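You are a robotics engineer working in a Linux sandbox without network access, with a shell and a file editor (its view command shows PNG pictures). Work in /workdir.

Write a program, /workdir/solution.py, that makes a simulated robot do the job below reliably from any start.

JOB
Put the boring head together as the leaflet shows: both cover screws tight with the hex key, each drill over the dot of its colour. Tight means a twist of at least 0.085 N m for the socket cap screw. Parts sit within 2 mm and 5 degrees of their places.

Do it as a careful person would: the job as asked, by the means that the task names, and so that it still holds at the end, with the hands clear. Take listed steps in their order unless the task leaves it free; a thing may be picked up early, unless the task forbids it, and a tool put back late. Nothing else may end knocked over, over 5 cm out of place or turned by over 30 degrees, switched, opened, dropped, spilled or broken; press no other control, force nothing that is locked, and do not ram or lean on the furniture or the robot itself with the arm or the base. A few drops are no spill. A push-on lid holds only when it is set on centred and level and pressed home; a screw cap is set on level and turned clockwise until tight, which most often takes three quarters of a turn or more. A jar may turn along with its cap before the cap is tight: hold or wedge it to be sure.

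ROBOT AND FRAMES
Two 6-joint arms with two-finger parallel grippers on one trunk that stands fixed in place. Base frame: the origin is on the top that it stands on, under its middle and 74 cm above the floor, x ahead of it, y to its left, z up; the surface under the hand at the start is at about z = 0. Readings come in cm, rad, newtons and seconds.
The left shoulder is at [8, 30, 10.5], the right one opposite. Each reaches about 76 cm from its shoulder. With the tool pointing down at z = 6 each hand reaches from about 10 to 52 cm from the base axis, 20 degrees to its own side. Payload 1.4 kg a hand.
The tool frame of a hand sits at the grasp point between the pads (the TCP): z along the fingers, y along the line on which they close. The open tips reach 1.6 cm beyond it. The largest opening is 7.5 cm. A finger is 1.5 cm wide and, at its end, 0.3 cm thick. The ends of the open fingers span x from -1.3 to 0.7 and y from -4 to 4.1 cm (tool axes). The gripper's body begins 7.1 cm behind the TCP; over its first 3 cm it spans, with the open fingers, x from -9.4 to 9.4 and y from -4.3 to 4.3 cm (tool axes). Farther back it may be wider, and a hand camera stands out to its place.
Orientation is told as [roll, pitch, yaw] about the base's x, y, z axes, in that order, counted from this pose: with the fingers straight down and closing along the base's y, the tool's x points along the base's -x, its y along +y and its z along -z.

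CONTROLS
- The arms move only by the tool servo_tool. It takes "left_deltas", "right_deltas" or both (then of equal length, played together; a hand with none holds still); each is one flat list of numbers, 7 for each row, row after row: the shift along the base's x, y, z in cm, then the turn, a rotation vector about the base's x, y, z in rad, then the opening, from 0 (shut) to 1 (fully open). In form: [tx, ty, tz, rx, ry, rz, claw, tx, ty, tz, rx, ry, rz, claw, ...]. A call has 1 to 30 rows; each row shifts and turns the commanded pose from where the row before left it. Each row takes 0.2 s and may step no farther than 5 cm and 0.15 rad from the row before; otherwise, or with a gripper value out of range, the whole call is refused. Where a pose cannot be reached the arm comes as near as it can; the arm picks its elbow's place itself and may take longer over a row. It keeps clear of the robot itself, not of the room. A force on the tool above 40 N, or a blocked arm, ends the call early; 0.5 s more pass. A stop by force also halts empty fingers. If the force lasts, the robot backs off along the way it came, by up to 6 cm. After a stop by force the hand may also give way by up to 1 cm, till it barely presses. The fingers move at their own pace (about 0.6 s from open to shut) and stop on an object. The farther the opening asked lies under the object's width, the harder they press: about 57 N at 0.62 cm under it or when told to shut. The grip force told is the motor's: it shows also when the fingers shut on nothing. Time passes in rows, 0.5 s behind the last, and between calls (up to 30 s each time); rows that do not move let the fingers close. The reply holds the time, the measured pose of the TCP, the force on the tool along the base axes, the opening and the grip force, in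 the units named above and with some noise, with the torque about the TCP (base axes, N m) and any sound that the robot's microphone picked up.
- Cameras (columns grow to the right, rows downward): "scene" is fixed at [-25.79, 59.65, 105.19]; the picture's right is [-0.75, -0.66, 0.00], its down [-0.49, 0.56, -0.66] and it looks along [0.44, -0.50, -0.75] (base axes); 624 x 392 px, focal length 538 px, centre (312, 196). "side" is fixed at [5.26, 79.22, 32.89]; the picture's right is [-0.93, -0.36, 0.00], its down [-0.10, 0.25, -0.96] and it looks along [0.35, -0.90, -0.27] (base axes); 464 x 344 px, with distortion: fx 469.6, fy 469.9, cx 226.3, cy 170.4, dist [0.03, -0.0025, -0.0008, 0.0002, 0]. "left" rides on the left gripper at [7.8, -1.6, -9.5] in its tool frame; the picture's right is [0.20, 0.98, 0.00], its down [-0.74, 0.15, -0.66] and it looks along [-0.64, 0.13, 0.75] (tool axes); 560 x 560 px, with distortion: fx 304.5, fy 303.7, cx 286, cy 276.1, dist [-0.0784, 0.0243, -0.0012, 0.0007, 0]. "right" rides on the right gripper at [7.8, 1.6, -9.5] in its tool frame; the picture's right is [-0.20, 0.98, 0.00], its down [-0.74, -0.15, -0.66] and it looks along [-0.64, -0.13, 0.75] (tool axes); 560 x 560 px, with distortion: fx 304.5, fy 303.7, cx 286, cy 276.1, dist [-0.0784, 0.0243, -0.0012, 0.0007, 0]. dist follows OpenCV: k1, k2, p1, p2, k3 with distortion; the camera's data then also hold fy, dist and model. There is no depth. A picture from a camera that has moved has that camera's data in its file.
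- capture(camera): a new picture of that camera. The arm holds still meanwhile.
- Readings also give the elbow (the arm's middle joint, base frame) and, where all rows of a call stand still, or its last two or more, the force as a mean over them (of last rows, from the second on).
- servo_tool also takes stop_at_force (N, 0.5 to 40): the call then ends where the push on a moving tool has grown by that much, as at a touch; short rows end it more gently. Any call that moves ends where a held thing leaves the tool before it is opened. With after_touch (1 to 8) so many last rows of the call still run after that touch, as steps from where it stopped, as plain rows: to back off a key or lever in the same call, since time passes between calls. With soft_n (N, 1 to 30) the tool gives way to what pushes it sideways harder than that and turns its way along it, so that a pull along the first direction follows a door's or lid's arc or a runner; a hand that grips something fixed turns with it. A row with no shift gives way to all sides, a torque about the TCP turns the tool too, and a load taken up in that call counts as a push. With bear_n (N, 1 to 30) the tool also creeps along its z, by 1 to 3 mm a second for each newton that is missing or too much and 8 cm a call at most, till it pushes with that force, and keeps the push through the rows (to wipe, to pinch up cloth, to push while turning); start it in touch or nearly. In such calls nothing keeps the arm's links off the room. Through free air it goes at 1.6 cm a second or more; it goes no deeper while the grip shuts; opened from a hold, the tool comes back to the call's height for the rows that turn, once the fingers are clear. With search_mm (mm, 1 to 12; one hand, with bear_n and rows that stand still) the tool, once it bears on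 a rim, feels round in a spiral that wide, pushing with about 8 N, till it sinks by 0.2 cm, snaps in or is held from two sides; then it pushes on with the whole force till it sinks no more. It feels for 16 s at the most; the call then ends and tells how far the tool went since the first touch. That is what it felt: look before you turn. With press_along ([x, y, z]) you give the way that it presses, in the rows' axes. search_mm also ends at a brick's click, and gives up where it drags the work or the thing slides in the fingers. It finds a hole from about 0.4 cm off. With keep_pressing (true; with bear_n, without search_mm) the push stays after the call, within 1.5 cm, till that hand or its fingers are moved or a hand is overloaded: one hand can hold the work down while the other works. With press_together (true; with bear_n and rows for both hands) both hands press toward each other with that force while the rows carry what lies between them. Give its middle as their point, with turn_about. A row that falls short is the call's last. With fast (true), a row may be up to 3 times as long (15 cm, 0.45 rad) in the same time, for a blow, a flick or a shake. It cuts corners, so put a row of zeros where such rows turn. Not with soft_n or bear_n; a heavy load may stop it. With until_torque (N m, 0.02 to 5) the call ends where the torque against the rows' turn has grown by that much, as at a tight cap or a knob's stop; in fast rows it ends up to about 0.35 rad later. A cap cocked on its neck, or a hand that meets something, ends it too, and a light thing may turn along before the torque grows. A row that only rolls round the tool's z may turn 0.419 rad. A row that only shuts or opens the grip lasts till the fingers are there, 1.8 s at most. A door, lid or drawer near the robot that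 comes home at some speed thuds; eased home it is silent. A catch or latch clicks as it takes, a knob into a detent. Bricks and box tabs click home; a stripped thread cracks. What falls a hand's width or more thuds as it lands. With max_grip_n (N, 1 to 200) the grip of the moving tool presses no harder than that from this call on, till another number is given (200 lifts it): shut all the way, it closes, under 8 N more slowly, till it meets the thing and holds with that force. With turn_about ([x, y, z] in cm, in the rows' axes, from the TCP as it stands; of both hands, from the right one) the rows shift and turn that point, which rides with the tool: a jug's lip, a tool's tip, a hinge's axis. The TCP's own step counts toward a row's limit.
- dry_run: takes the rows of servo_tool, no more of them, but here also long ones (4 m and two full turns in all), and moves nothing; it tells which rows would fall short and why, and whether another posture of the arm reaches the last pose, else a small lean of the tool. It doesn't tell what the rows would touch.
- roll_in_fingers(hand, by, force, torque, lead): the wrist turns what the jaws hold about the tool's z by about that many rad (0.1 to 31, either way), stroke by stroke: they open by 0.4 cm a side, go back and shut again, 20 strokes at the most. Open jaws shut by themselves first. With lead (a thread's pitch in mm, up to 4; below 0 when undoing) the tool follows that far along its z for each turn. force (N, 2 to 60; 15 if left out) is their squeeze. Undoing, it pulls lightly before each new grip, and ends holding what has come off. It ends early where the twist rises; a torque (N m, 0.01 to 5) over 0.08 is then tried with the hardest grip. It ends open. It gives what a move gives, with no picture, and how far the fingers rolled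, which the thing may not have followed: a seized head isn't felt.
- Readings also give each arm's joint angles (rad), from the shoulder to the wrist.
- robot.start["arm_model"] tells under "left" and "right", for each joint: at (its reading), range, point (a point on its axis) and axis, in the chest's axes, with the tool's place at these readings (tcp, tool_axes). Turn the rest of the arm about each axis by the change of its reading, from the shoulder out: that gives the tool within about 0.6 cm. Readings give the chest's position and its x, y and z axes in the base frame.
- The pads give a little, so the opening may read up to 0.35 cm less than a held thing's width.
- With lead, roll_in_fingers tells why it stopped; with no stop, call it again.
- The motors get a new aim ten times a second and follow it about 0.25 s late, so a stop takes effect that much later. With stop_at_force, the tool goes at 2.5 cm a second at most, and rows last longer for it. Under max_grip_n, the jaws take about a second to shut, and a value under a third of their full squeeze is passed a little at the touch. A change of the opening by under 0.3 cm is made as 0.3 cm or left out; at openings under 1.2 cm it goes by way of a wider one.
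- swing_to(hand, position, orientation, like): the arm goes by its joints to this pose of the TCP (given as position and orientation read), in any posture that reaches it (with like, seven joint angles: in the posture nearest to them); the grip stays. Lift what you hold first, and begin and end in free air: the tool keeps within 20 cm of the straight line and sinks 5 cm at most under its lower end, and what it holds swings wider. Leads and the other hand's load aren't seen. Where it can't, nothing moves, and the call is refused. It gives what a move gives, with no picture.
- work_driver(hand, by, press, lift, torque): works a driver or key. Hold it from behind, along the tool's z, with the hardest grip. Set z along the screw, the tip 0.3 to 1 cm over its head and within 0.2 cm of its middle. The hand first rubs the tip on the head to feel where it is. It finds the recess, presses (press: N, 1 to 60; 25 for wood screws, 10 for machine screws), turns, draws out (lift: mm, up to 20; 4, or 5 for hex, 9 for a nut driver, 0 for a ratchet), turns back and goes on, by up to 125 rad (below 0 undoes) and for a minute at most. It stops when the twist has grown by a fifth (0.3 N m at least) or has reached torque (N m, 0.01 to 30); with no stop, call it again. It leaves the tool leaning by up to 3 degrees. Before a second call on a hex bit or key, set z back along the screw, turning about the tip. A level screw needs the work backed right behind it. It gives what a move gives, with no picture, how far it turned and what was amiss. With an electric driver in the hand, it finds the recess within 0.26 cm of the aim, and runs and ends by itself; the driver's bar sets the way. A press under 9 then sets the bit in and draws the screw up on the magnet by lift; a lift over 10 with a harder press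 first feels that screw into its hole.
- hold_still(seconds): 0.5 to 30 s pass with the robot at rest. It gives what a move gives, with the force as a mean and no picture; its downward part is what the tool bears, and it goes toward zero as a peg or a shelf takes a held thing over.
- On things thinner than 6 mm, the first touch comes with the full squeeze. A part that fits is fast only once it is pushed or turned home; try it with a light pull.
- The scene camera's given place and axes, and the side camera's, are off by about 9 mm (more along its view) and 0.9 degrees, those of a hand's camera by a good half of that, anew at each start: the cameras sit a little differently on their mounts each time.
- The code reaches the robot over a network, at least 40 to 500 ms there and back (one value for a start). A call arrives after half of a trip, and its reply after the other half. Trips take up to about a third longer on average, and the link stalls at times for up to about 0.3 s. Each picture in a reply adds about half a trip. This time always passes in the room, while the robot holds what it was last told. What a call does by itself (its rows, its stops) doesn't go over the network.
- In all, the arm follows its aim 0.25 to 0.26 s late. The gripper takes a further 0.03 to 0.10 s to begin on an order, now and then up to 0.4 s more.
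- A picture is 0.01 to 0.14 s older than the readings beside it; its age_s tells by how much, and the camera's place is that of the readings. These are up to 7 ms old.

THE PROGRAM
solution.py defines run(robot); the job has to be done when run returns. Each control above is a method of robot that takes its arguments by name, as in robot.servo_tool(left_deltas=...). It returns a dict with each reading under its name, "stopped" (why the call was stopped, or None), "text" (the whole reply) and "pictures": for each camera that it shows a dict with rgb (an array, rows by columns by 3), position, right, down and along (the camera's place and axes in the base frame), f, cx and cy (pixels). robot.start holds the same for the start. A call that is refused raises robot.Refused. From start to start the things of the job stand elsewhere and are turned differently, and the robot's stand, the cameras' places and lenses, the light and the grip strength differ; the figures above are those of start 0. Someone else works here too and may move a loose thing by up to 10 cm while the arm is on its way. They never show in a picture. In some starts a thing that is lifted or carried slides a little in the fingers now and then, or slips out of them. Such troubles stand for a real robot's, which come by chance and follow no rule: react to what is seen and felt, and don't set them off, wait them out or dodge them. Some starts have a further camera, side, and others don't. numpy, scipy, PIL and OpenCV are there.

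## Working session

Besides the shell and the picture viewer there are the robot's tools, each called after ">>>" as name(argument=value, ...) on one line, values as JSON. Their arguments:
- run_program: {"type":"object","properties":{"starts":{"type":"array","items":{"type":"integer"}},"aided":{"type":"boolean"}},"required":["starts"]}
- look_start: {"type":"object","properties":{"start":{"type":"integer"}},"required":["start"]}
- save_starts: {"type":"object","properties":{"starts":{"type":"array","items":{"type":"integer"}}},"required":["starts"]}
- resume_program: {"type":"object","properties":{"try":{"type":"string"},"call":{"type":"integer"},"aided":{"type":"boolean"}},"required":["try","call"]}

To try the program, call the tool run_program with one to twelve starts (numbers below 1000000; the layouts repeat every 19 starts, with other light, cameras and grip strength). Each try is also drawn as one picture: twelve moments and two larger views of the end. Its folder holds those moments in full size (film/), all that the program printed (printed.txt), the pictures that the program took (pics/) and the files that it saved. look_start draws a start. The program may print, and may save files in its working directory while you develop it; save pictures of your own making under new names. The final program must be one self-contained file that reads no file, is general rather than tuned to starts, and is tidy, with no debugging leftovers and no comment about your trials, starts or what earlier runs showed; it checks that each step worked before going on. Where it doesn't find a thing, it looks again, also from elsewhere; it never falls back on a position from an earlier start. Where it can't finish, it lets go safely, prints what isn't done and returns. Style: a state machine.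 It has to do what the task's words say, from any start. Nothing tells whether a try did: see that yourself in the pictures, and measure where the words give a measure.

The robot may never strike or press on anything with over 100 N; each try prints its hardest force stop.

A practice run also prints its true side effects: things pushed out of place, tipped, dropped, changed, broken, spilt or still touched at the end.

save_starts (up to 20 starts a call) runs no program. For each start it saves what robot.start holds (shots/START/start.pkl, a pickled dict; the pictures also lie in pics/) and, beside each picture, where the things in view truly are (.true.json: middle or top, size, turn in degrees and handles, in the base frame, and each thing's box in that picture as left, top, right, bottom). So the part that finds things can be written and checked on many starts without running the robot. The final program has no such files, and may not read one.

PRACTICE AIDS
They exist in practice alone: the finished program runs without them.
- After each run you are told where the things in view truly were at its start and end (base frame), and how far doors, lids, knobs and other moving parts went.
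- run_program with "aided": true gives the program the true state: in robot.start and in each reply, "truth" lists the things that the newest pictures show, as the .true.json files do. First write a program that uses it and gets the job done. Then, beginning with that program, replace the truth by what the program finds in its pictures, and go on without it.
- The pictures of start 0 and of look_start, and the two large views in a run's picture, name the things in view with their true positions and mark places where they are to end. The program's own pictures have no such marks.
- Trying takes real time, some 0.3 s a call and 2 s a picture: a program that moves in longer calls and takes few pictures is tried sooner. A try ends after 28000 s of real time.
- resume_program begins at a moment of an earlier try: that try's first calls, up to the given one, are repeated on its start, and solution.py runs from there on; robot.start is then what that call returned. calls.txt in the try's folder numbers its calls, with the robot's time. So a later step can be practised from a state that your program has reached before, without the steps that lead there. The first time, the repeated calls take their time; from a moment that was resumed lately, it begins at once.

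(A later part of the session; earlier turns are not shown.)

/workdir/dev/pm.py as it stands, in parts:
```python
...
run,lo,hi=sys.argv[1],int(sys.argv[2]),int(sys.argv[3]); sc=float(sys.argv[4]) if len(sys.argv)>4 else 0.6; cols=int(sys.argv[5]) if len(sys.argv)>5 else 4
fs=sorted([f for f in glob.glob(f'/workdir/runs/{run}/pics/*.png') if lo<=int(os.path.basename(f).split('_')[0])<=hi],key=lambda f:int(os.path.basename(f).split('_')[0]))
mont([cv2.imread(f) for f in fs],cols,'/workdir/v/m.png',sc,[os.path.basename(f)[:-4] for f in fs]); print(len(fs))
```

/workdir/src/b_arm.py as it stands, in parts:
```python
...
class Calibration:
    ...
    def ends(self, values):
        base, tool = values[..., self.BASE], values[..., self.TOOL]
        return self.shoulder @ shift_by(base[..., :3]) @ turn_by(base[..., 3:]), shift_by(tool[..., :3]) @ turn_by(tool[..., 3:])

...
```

>>> run_program(starts=[101,102,103,104,105,106,107,108,109])

```text
start 101: the program ran to its end; ended at 1261 s after 953 calls; force stops 0; side effects: none; picture: runs/039_start101/film.png
truly, at the start (base frame, cm): geared spindle middle [49.0, 24.7, 3.5], turned -5.0 degrees; red dowel drill middle [39.5, -18.0, 4.1], turned -90.0 degrees; geared spindle middle [46.0, 36.0, 3.5], turned -159.0 degrees; black dowel drill middle [39.5, -22.4, 4.1], turned -90.0 degrees; geared spindle middle [49.1, 30.7, 3.5], turned 161.0 degrees; red dowel drill middle [34.5, -26.8, 4.1], turned -90.0 degrees; geared spindle middle [43.0, 43.4, 3.5], turned 9.0 degrees; black dowel drill middle [34.5, -18.0, 4.1], turned -90.0 degrees; geared spindle middle [31.9, 42.7, 3.5], turned -39.0 degrees; red dowel drill middle [39.5, -26.8, 4.1], turned -90.0 degrees; geared spindle middle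 [24.3, 18.8, 3.5], turned -117.0 degrees; black dowel drill middle [34.5, -22.4, 4.1], turned -90.0 degrees; gear cover plate middle [48.3, 5.0, 2.2], turned -89.0 degrees; brass index pin middle [29.3, -25.4, 3.4], turned 166.0 degrees; socket cap screw middle [36.3, -15.1, 1.3], turned -163.0 degrees; socket cap screw middle [30.2, -6.6, 1.3], turned -178.0 degrees
truly, at the end (base frame, cm): geared spindle middle [38.0, 0.3, 4.7], turned -65.0 degrees; red dowel drill middle [38.0, 13.1, 8.2], turned -59.0 degrees; geared spindle middle [38.0, 6.7, 4.7], turned 125.0 degrees; black dowel drill middle [38.0, 3.5, 8.2], turned -64.0 degrees; geared spindle middle [38.0, 3.5, 4.7], turned 83.0 degrees; red dowel drill middle [38.0, 0.3, 8.2], turned -58.0 degrees; geared spindle middle [38.0, 13.1, 4.7], turned -98.0 degrees; black dowel drill middle [38.0, 9.9, 8.2], turned -60.0 degrees; geared spindle middle [38.0, 9.9, 4.7], turned -155.0 degrees; red dowel drill middle [38.0, 6.7, 8.2], turned -51.0 degrees; geared spindle middle [38.0, -2.9, 4.7], turned -98.0 degrees; black dowel drill middle [38.0, -2.9, 8.2], turned -55.0 degrees; gear cover plate middle [38.0, 5.1, 4.5], turned -90.0 degrees; brass index pin middle [38.0, -9.3, 4.8], turned 87.0 degrees; socket cap screw middle [38.0, -6.1, 4.5], turned -22.0 degrees; socket cap screw middle [38.0, 16.3, 4.5], turned -52.0 degrees
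Setback: the screw is not as it was.
The boring head is put together.

start 102: the program ran to its end; ended at 1219 s after 925 calls; force stops 0; side effects: none; picture: runs/039_start102/film.png
truly, at the start (base frame, cm): geared spindle middle [45.0, 14.3, 3.5], turned 54.0 degrees; red dowel drill middle [34.5, -28.0, 4.1], turned -90.0 degrees; geared spindle middle [46.0, 23.8, 3.5], turned -110.0 degrees; black dowel drill middle [34.5, -32.4, 4.1], turned -90.0 degrees; geared spindle middle [40.1, 23.1, 3.5], turned 15.0 degrees; red dowel drill middle [29.5, -36.8, 4.1], turned -90.0 degrees; geared spindle middle [17.6, 5.9, 3.5], turned 55.0 degrees; black dowel drill middle [29.5, -28.0, 4.1], turned -90.0 degrees; geared spindle middle [40.6, 32.5, 3.5], turned -174.0 degrees; red dowel drill middle [34.5, -36.8, 4.1], turned -90.0 degrees; geared spindle middle [17.7, -3.4, 3.5], turned -88.0 degrees; black dowel drill middle [29.5, -32.4, 4.1], turned -90.0 degrees; gear cover plate middle [43.3, -5.0, 2.2], turned -89.0 degrees; brass index pin middle [37.8, -34.7, 3.4], turned 130.0 degrees; socket cap screw middle [23.8, -31.9, 1.3], turned -127.0 degrees; socket cap screw middle [42.5, -26.4, 1.3], turned -51.0 degrees
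truly, at the end (base frame, cm): geared spindle middle [32.7, -6.6, 4.7], turned -4.0 degrees; red dowel drill middle [32.8, 3.0, 8.2], turned -48.0 degrees; geared spindle middle [32.8, -0.2, 4.7], turned 178.0 degrees; black dowel drill middle [32.7, -6.6, 8.2], turned -55.0 degrees; geared spindle middle [32.8, -3.4, 4.7], turned -51.0 degrees; red dowel drill middle [32.7, -9.8, 8.2], turned -40.0 degrees; geared spindle middle [32.7, -9.8, 4.7], turned 31.0 degrees; black dowel drill middle [32.8, -0.2, 8.2], turned -72.0 degrees; geared spindle middle [32.8, 3.0, 4.7], turned 93.0 degrees; red dowel drill middle [32.7, -3.4, 8.2], turned -31.0 degrees; geared spindle middle [32.7, -13.0, 4.7], turned -125.0 degrees; black dowel drill middle [32.7, -13.0, 8.2], turned -48.0 degrees; gear cover plate middle [32.8, -5.0, 4.5], turned -90.0 degrees; brass index pin middle [32.7, -19.4, 4.8], turned -159.0 degrees; socket cap screw middle [32.8, 6.2, 4.5], turned -67.0 degrees; socket cap screw middle [32.7, -16.2, 4.5], turned 24.0 degrees
The boring head is put together.

start 103: the program ran to its end; ended at 1828 s after 1163 calls; force stops 0; side effects: none; picture: runs/039_start103/film.png
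truly, at the start (base frame, cm): geared spindle middle [39.5, 36.0, 3.7], turned -90.0 degrees; red dowel drill middle [39.5, -18.0, 4.1], turned -90.0 degrees; geared spindle middle [45.2, 31.2, 3.5], turned -63.0 degrees; black dowel drill middle [39.5, -22.4, 4.1], turned -90.0 degrees; geared spindle middle [46.4, 36.9, 3.5], turned 20.0 degrees; red dowel drill middle [34.5, -26.8, 4.1], turned -90.0 degrees; geared spindle middle [28.0, 29.5, 3.5], turned -150.0 degrees; black dowel drill middle [34.5, -18.0, 4.1], turned -90.0 degrees; geared spindle middle [29.1, 20.4, 3.5], turned -54.0 degrees; red dowel drill middle [39.5, -26.8, 4.1], turned -90.0 degrees; geared spindle middle [40.2, 42.6, 3.5], turned 171.0 degrees; black dowel drill middle [34.5, -22.4, 4.1], turned -90.0 degrees; gear cover plate middle [48.3, 5.0, 2.2], turned -89.0 degrees; brass index pin middle [29.4, 15.1, 3.4], turned -174.0 degrees; socket cap screw middle [23.5, 23.5, 1.3], turned -171.0 degrees; socket cap screw middle [30.0, 8.8, 1.3], turned -148.0 degrees
truly, at the end (base frame, cm): geared spindle middle [37.8, 3.3, 4.7], turned 180.0 degrees; red dowel drill middle [38.0, 12.9, 8.2], turned -50.0 degrees; geared spindle middle [37.8, 0.1, 4.7], turned -137.0 degrees; black dowel drill middle [37.8, 3.3, 8.2], turned -56.0 degrees; geared spindle middle [37.9, 6.5, 4.7], turned -66.0 degrees; red dowel drill middle [37.8, 0.1, 8.2], turned -56.0 degrees; geared spindle middle [38.0, 12.9, 4.7], turned -116.0 degrees; black dowel drill middle [37.9, 9.7, 8.2], turned -72.0 degrees; geared spindle middle [37.7, -3.1, 4.7], turned -79.0 degrees; red dowel drill middle [37.9, 6.5, 8.2], turned -47.0 degrees; geared spindle middle [37.9, 9.7, 4.7], turned 64.0 degrees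; black dowel drill middle [37.7, -3.1, 8.2], turned -59.0 degrees; gear cover plate middle [37.9, 5.0, 4.5], turned -91.0 degrees; brass index pin middle [37.6, -9.5, 4.8], turned 161.0 degrees; socket cap screw middle [37.7, -6.3, 4.5], turned -61.0 degrees; socket cap screw middle [38.0, 16.1, 4.5], turned -79.0 degrees
Setback: the spindle is not as it was.
The boring head is put together.

start 104: the program ran to its end; ended at 1858 s after 1230 calls; force stops 0; side effects: none; picture: runs/039_start104/film.png
truly, at the start (base frame, cm): geared spindle middle [44.8, 42.7, 3.5], turned -25.0 degrees; red dowel drill middle [39.5, -13.0, 4.1], turned -90.0 degrees; geared spindle middle [46.9, 34.4, 3.5], turned 137.0 degrees; black dowel drill middle [39.5, -17.4, 4.1], turned -90.0 degrees; geared spindle middle [49.7, 26.7, 3.5], turned 127.0 degrees; red dowel drill middle [34.5, -21.8, 4.1], turned -90.0 degrees; geared spindle middle [32.9, 41.0, 3.7], turned -90.0 degrees; black dowel drill middle [34.5, -13.0, 4.1], turned -90.0 degrees; geared spindle middle [23.8, 34.9, 3.5], turned 134.0 degrees; red dowel drill middle [39.5, -21.8, 4.1], turned -90.0 degrees; geared spindle middle [23.8, 17.8, 3.5], turned 103.0 degrees; black dowel drill middle [34.5, -17.4, 4.1], turned -90.0 degrees; gear cover plate middle [48.3, 10.0, 2.2], turned -89.0 degrees; brass index pin middle [23.9, -20.4, 3.4], turned -129.0 degrees; socket cap screw middle [28.0, 24.4, 1.3], turned -74.0 degrees; socket cap screw middle [30.5, 8.4, 1.3], turned 32.0 degrees
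truly, at the end (base frame, cm): geared spindle middle [37.7, 18.1, 4.7], turned -3.0 degrees; red dowel drill middle [37.7, 18.1, 8.2], turned -54.0 degrees; geared spindle middle [37.7, 8.5, 4.7], turned 41.0 degrees; black dowel drill middle [37.7, 8.5, 8.2], turned -65.0 degrees; geared spindle middle [37.7, 2.1, 4.7], turned 89.0 degrees; red dowel drill middle [37.7, 5.3, 8.2], turned -55.0 degrees; geared spindle middle [37.7, 14.9, 4.7], turned 161.0 degrees; black dowel drill middle [37.7, 14.9, 8.2], turned -70.0 degrees; geared spindle middle [37.7, 11.7, 4.7], turned -15.0 degrees; red dowel drill middle [37.7, 11.7, 8.2], turned -55.0 degrees; geared spindle middle [37.7, 5.3, 4.7], turned 27.0 degrees; black dowel drill middle [37.7, 2.1, 8.2], turned -65.0 degrees; gear cover plate middle [37.7, 10.1, 4.5], turned -90.0 degrees; brass index pin middle [37.7, -4.3, 4.8], turned -150.0 degrees; socket cap screw middle [37.7, 21.3, 4.5], turned -137.0 degrees; socket cap screw middle [37.7, -1.1, 4.5], turned 28.0 degrees
The boring head is put together.

start 105: the program ran to its end; ended at 1431 s after 1070 calls; force stops 0; side effects: none; picture: runs/039_start105/film.png
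truly, at the start (base frame, cm): geared spindle middle [40.2, 32.4, 3.5], turned -174.0 degrees; red dowel drill middle [34.5, -13.0, 4.1], turned -90.0 degrees; geared spindle middle [46.7, 36.3, 3.5], turned -34.0 degrees; black dowel drill middle [34.5, -17.4, 4.1], turned -90.0 degrees; geared spindle middle [39.9, 41.2, 3.5], turned 179.0 degrees; red dowel drill middle [29.5, -21.8, 4.1], turned -90.0 degrees; geared spindle middle [21.3, 19.5, 3.5], turned 72.0 degrees; black dowel drill middle [29.5, -13.0, 4.1], turned -90.0 degrees; geared spindle middle [18.2, 5.0, 3.5], turned 99.0 degrees; red dowel drill middle [34.5, -21.8, 4.1], turned -90.0 degrees; geared spindle middle [34.9, 47.2, 3.5], turned -117.0 degrees; black dowel drill middle [29.5, -17.4, 4.1], turned -90.0 degrees; gear cover plate middle [43.3, 10.0, 2.2], turned -89.0 degrees; brass index pin middle [19.1, 30.4, 3.4], turned -75.0 degrees; yellow t-handle hex key middle [43.0, -17.0, 5.6], turned -90.0 degrees; boring head housing middle [32.5, 8.5, 2.5], turned -90.0 degrees
truly, at the end (base frame, cm): geared spindle middle [32.7, 8.6, 4.7], turned 87.0 degrees; red dowel drill middle [32.7, 18.1, 8.2], turned -62.0 degrees; geared spindle middle [32.7, 11.8, 4.7], turned -142.0 degrees; black dowel drill middle [32.7, 8.5, 8.2], turned -48.0 degrees; geared spindle middle [32.7, 15.0, 4.7], turned 65.0 degrees; red dowel drill middle [32.7, 5.4, 8.2], turned -44.0 degrees; geared spindle middle [32.7, 5.4, 4.7], turned 57.0 degrees; black dowel drill middle [32.7, 15.0, 8.2], turned -56.0 degrees; geared spindle middle [32.7, 2.2, 4.7], turned 124.0 degrees; red dowel drill middle [32.7, 11.8, 8.2], turned -40.0 degrees; geared spindle middle [32.7, 18.1, 4.7], turned 125.0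 degrees; black dowel drill middle [32.7, 2.1, 8.2], turned -64.0 degrees; gear cover plate middle [32.7, 10.2, 4.5], turned -90.0 degrees; brass index pin middle [32.8, -4.2, 4.8], turned 157.0 degrees; socket cap screw middle [32.7, 21.3, 4.5], turned -116.0 degrees; socket cap screw middle [32.8, -1.1, 4.5], turned 25.0 degrees
Setback: there is no room for the fingers at the screw.
Setback: the screw is not as it was.
The boring head is put together.

start 106: the program ran to its end; ended at 1497 s after 1163 calls; force stops 0; side effects: none; picture: runs/039_start106/film.png
truly, at the start (base frame, cm): geared spindle middle [39.5, 36.0, 3.7], turned -90.0 degrees; red dowel drill middle [39.5, -18.0, 4.1], turned -90.0 degrees; geared spindle middle [48.4, 27.1, 3.5], turned -85.0 degrees; black dowel drill middle [39.5, -22.4, 4.1], turned -90.0 degrees; geared spindle middle [46.7, 32.5, 3.5], turned -165.0 degrees; red dowel drill middle [34.5, -26.8, 4.1], turned -90.0 degrees; geared spindle middle [23.9, 15.1, 3.5], turned 118.0 degrees; black dowel drill middle [34.5, -18.0, 4.1], turned -90.0 degrees; geared spindle middle [22.1, 22.0, 3.5], turned -178.0 degrees; red dowel drill middle [39.5, -26.8, 4.1], turned -90.0 degrees; geared spindle middle [30.1, 13.9, 3.5], turned 97.0 degrees; black dowel drill middle [34.5, -22.4, 4.1], turned -90.0 degrees; gear cover plate middle [48.3, 5.0, 2.2], turned -89.0 degrees; brass index pin middle [26.1, 24.2, 3.4], turned 95.0 degrees; socket cap screw middle [23.2, 31.3, 1.3], turned 155.0 degrees; socket cap screw middle [31.0, -6.0, 1.3], turned -141.0 degrees
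truly, at the end (base frame, cm): geared spindle middle [37.6, 9.8, 4.7], turned 163.0 degrees; red dowel drill middle [37.6, 13.0, 8.2], turned -63.0 degrees; geared spindle middle [37.6, 3.4, 4.7], turned -153.0 degrees; black dowel drill middle [37.6, 3.4, 8.2], turned -59.0 degrees; geared spindle middle [37.6, 6.6, 4.7], turned 110.0 degrees; red dowel drill middle [37.6, 0.2, 8.2], turned -55.0 degrees; geared spindle middle [37.6, -3.0, 4.7], turned 128.0 degrees; black dowel drill middle [37.6, 9.8, 8.2], turned -52.0 degrees; geared spindle middle [37.6, 0.2, 4.7], turned 83.0 degrees; red dowel drill middle [37.6, 6.6, 8.2], turned -47.0 degrees; geared spindle middle [37.6, 13.0, 4.7], turned 173.0 degrees; black dowel drill middle [37.6, -3.0, 8.2], turned -60.0 degrees; gear cover plate middle [37.6, 5.0, 4.5], turned -90.0 degrees; brass index pin middle [37.6, -9.4, 4.8], turned 94.0 degrees; socket cap screw middle [37.6, -6.2, 4.5], turned -64.0 degrees; socket cap screw middle [37.6, 16.2, 4.5], turned -136.0 degrees
Setback: the spindle is not as it was.
The boring head is put together.

start 107: the program ran to its end; ended at 1638 s after 1244 calls; force stops 0; side effects: none; picture: runs/039_start107/film.png
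truly, at the start (base frame, cm): geared spindle middle [49.2, 34.7, 3.5], turned 76.0 degrees; red dowel drill middle [39.5, -18.0, 4.1], turned -90.0 degrees; geared spindle middle [49.3, 23.9, 3.5], turned 173.0 degrees; black dowel drill middle [39.5, -22.4, 4.1], turned -90.0 degrees; geared spindle middle [39.5, 23.6, 3.7], turned -90.0 degrees; red dowel drill middle [34.5, -26.8, 4.1], turned -90.0 degrees; geared spindle middle [25.8, 31.3, 3.5], turned 40.0 degrees; black dowel drill middle [34.5, -18.0, 4.1], turned -90.0 degrees; geared spindle middle [23.8, 19.7, 3.5], turned -98.0 degrees; red dowel drill middle [39.5, -26.8, 4.1], turned -90.0 degrees; geared spindle middle [22.5, 7.4, 3.5], turned -11.0 degrees; black dowel drill middle [34.5, -22.4, 4.1], turned -90.0 degrees; gear cover plate middle [48.3, 5.0, 2.2], turned -89.0 degrees; brass index pin middle [44.2, -19.2, 3.4], turned -141.0 degrees; yellow t-handle hex key middle [48.0, -22.0, 5.6], turned -90.0 degrees; boring head housing middle [37.5, 3.5, 2.5], turned -90.0 degrees
truly, at the end (base frame, cm): geared spindle middle [37.8, 9.8, 4.7], turned -12.0 degrees; red dowel drill middle [37.8, 13.1, 8.2], turned -44.0 degrees; geared spindle middle [37.8, 13.1, 4.7], turned -24.0 degrees; black dowel drill middle [37.7, 3.5, 8.2], turned -52.0 degrees; geared spindle middle [37.7, 0.2, 4.7], turned -154.0 degrees; red dowel drill middle [37.7, 0.2, 8.2], turned -56.0 degrees; geared spindle middle [37.7, 6.6, 4.7], turned -23.0 degrees; black dowel drill middle [37.8, 9.8, 8.2], turned -72.0 degrees; geared spindle middle [37.7, 3.5, 4.7], turned 176.0 degrees; red dowel drill middle [37.8, 6.6, 8.2], turned -56.0 degrees; geared spindle middle [37.6, -2.9, 4.7], turned -9.0 degrees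; black dowel drill middle [37.7, -3.0, 8.2], turned -71.0 degrees; gear cover plate middle [37.7, 5.1, 4.5], turned -91.0 degrees; brass index pin middle [37.6, -9.4, 4.8], turned -96.0 degrees
Setback: the spindle is not as it was.
Setback: the screw is not as it was.
The boring head is put together.

start 108: the program ran to its end; ended at 1422 s after 1048 calls; force stops 0; side effects: none; picture: runs/039_start108/film.png
truly, at the start (base frame, cm): geared spindle middle [40.9, 40.4, 3.5], turned 28.0 degrees; red dowel drill middle [34.5, -13.0, 4.1], turned -90.0 degrees; geared spindle middle [40.4, 28.8, 3.5], turned -147.0 degrees; black dowel drill middle [34.5, -17.4, 4.1], turned -90.0 degrees; geared spindle middle [34.5, 28.6, 3.7], turned -90.0 degrees; red dowel drill middle [29.5, -21.8, 4.1], turned -90.0 degrees; geared spindle middle [20.2, 37.0, 3.5], turned 117.0 degrees; black dowel drill middle [29.5, -13.0, 4.1], turned -90.0 degrees; geared spindle middle [22.0, 26.6, 3.5], turned -168.0 degrees; red dowel drill middle [34.5, -21.8, 4.1], turned -90.0 degrees; geared spindle middle [37.2, 53.5, 1.3], turned 22.0 degrees; black dowel drill middle [29.5, -17.4, 4.1], turned -90.0 degrees; gear cover plate middle [43.3, 10.0, 2.2], turned -89.0 degrees; brass index pin middle [46.5, -14.4, 3.4], turned 127.0 degrees; socket cap screw middle [19.5, 19.0, 1.3], turned -82.0 degrees; socket cap screw middle [44.4, -10.5, 1.3], turned -37.0 degrees
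truly, at the end (base frame, cm): geared spindle middle [32.6, 14.8, 4.7], turned -87.0 degrees; red dowel drill middle [32.6, 18.0, 8.2], turned -64.0 degrees; geared spindle middle [32.6, 8.4, 4.7], turned 132.0 degrees; black dowel drill middle [32.6, 8.4, 8.2], turned -48.0 degrees; geared spindle middle [32.5, 2.0, 4.7], turned -103.0 degrees; red dowel drill middle [32.6, 11.6, 8.2], turned -44.0 degrees; geared spindle middle [32.6, 11.6, 4.7], turned 48.0 degrees; black dowel drill middle [32.6, 14.8, 8.2], turned -50.0 degrees; geared spindle middle [32.6, 5.2, 4.7], turned 66.0 degrees; red dowel drill middle [32.6, 5.2, 8.2], turned -66.0 degrees; geared spindle middle [32.6, 18.0, 4.7], turned -173.0 degrees; black dowel drill middle [32.5, 2.0, 8.2], turned -63.0 degrees; gear cover plate middle [32.6, 10.0, 4.5], turned -90.0 degrees; brass index pin middle [32.5, -4.4, 4.8], turned 162.0 degrees; socket cap screw middle [32.6, -1.2, 4.5], turned 4.0 degrees
Setback: the spindle slipped out of the left hand.
Setback: the screw is not as it was.
Setback: the screw is not as it was.
The boring head is put together.

start 109: the program ran to its end; ended at 1199 s after 922 calls; force stops 0; side effects: none; picture: runs/039_start109/film.png
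truly, at the start (base frame, cm): geared spindle middle [47.9, 29.6, 3.5], turned -93.0 degrees; red dowel drill middle [39.5, -18.0, 4.1], turned -90.0 degrees; geared spindle middle [48.2, 36.2, 3.5], turned -43.0 degrees; black dowel drill middle [39.5, -22.4, 4.1], turned -90.0 degrees; geared spindle middle [44.5, 21.5, 3.5], turned -13.0 degrees; red dowel drill middle [34.5, -26.8, 4.1], turned -90.0 degrees; geared spindle middle [40.3, 43.0, 3.5], turned 121.0 degrees; black dowel drill middle [34.5, -18.0, 4.1], turned -90.0 degrees; geared spindle middle [27.1, 17.5, 3.5], turned 77.0 degrees; red dowel drill middle [39.5, -26.8, 4.1], turned -90.0 degrees; geared spindle middle [29.1, 26.7, 3.5], turned 89.0 degrees; black dowel drill middle [34.5, -22.4, 4.1], turned -90.0 degrees; gear cover plate middle [48.3, 5.0, 2.2], turned -89.0 degrees; brass index pin middle [26.4, -30.2, 3.4], turned -66.0 degrees; socket cap screw middle [24.5, 23.5, 1.3], turned 177.0 degrees; socket cap screw middle [30.0, -17.2, 1.3], turned 148.0 degrees
truly, at the end (base frame, cm): geared spindle middle [37.6, 6.6, 4.7], turned -163.0 degrees; red dowel drill middle [37.5, 13.1, 8.2], turned -48.0 degrees; geared spindle middle [37.6, 9.8, 4.7], turned -129.0 degrees; black dowel drill middle [37.5, 3.4, 8.2], turned -55.0 degrees; geared spindle middle [37.6, 0.2, 4.7], turned -72.0 degrees; red dowel drill middle [37.6, 0.2, 8.2], turned -55.0 degrees; geared spindle middle [37.6, 13.0, 4.7], turned 6.0 degrees; black dowel drill middle [37.6, 9.8, 8.2], turned -52.0 degrees; geared spindle middle [37.6, -3.0, 4.7], turned 55.0 degrees; red dowel drill middle [37.5, 6.6, 8.2], turned -52.0 degrees; geared spindle middle [37.6, 3.4, 4.7], turned 8.0 degrees; black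 dowel drill middle [37.6, -3.0, 8.2], turned -64.0 degrees; gear cover plate middle [37.6, 5.0, 4.5], turned -90.0 degrees; brass index pin middle [37.5, -9.4, 4.8], turned -104.0 degrees; socket cap screw middle [37.5, -6.2, 4.5], turned -48.0 degrees; socket cap screw middle [37.6, 16.2, 4.5], turned -126.0 degrees
Setback: the screw is not as it was.
Setback: the screw is not as it was.
The boring head is put together.
```

View /workdir/runs/039_start107/film.png

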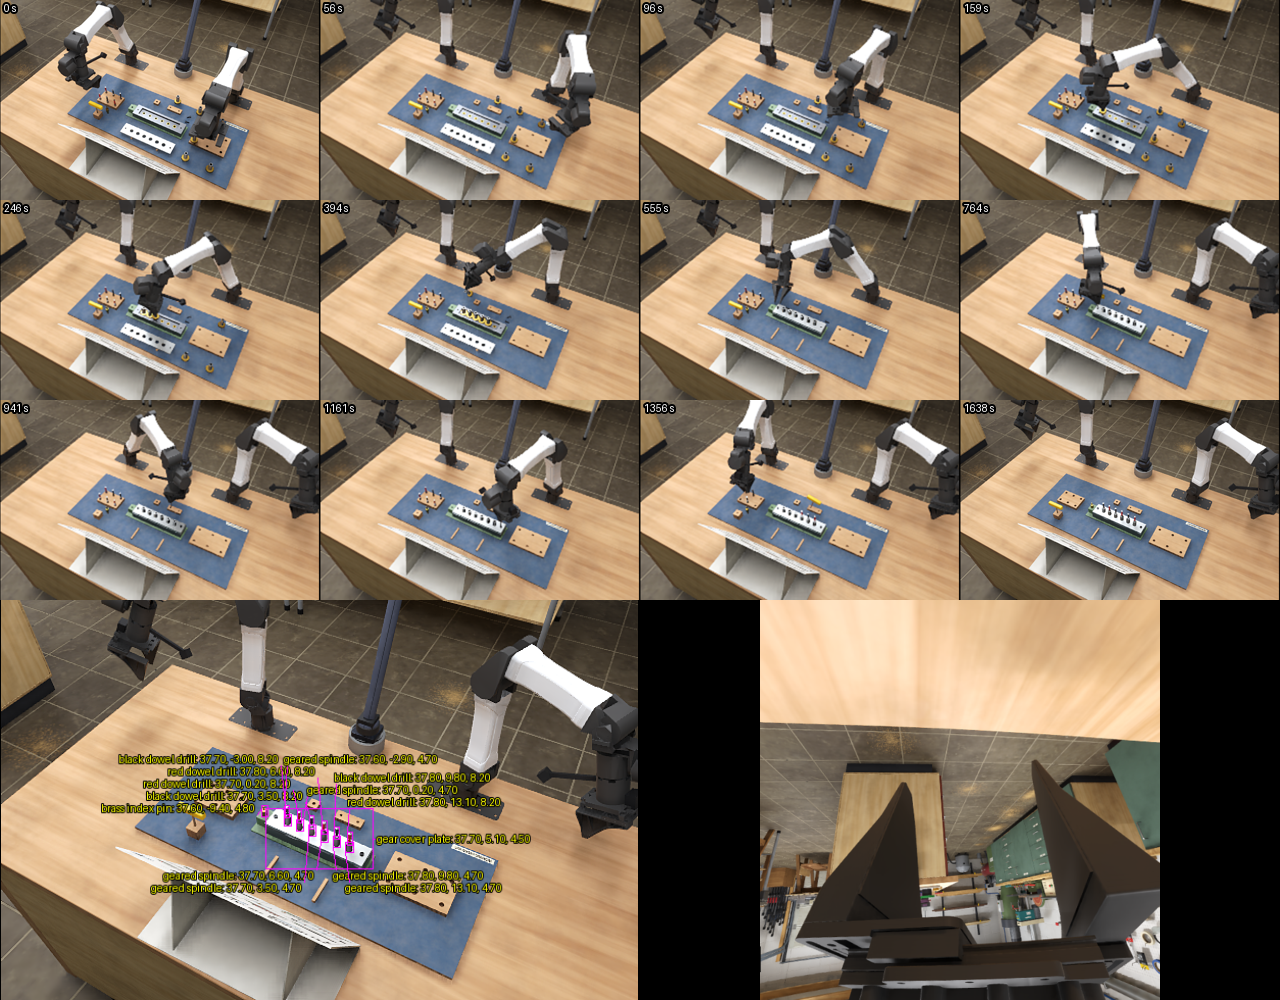

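```bash
cd /workdir; ls runs/039_start107 runs/039_start107/film; ls runs/039_start107/pics | tail -5; tail -5 runs/039_start107/calls.txt; cat runs/039_start107/printed.txt | head -30
```

```text
runs/039_start107:
calls.txt
film
film.png
pics
printed.txt
solution.py

runs/039_start107/film:
00_0s.png
01_56s.png
02_96s.png
03_159s.png
04_246s.png
05_394s.png
06_555s.png
07_764s.png
08_941s.png
09_1161s.png
10_1356s.png
11_1638s.png
990_right.png
994_right.json
994_right.png
996_right.json
996_right.png
1240 1629.2 s capture
1241 1630.6 s servo_tool
1242 1632.2 s servo_tool
1243 1632.3 s capture
1244 1638.4 s servo_tool
Setback: the spindle is not as it was.
Setback: the screw is not as it was.
The boring head is put together.
```

```bash
cd /workdir; cat > /tmp/ends.py <<'E'
import sys,glob,os,cv2,numpy as np,re
run=sys.argv[1]
ds=sorted(glob.glob(f'/workdir/runs/{run}_start*'))
ims=[]
for d in ds:
    f=sorted(glob.glob(d+'/film/*.png'))[-1]; im=cv2.imread(f); h,w=im.shape[:2]
    im=im[int(h*.3):int(h*.9),int(w*.17):int(w*.83)]; im=cv2.resize(im,(600,340),interpolation=cv2.INTER_CUBIC)
    cv2.putText(im,d.split('_')[-1],(5,20),0,0.7,(0,0,255),2); ims.append(im)
while len(ims)%3: ims.append(ims[0]*0)
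cv2.imwrite('/workdir/v/ends.png',np.vstack([np.hstack(ims[i:i+3]) for i in range(0,len(ims),3)]))
ims=[]
for d in ds:
    fs=sorted(glob.glob(d+'/pics/*.png'),key=lambda f:int(os.path.basename(f).split('_')[0]))
    row=[cv2.resize(cv2.imread(f),(400,400)) for f in fs[-3:]]
    im=row[-1]; cv2.putText(im,d.split('_')[-1],(5,20),0,0.7,(0,0,255),2); ims.append(np.hstack(row[-3:]))
    print(d,len(fs),os.path.basename(fs[-1]))
for k in range(0,len(ims),3): cv2.imwrite(f'/workdir/v/last{k//3}.png',np.vstack(ims[k:k+3]))
E
mkdir -p v; python /tmp/ends.py 039
```

```text
/workdir/runs/039_start101 189 1013_right.png
/workdir/runs/039_start102 173 986_right.png
/workdir/runs/039_start103 212 1229_right.png
/workdir/runs/039_start104 228 1299_right.png
/workdir/runs/039_start105 210 1132_right.png
/workdir/runs/039_start106 220 1224_right.png
/workdir/runs/039_start107 231 1307_right.png
/workdir/runs/039_start108 209 1111_right.png
/workdir/runs/039_start109 187 981_right.png
```

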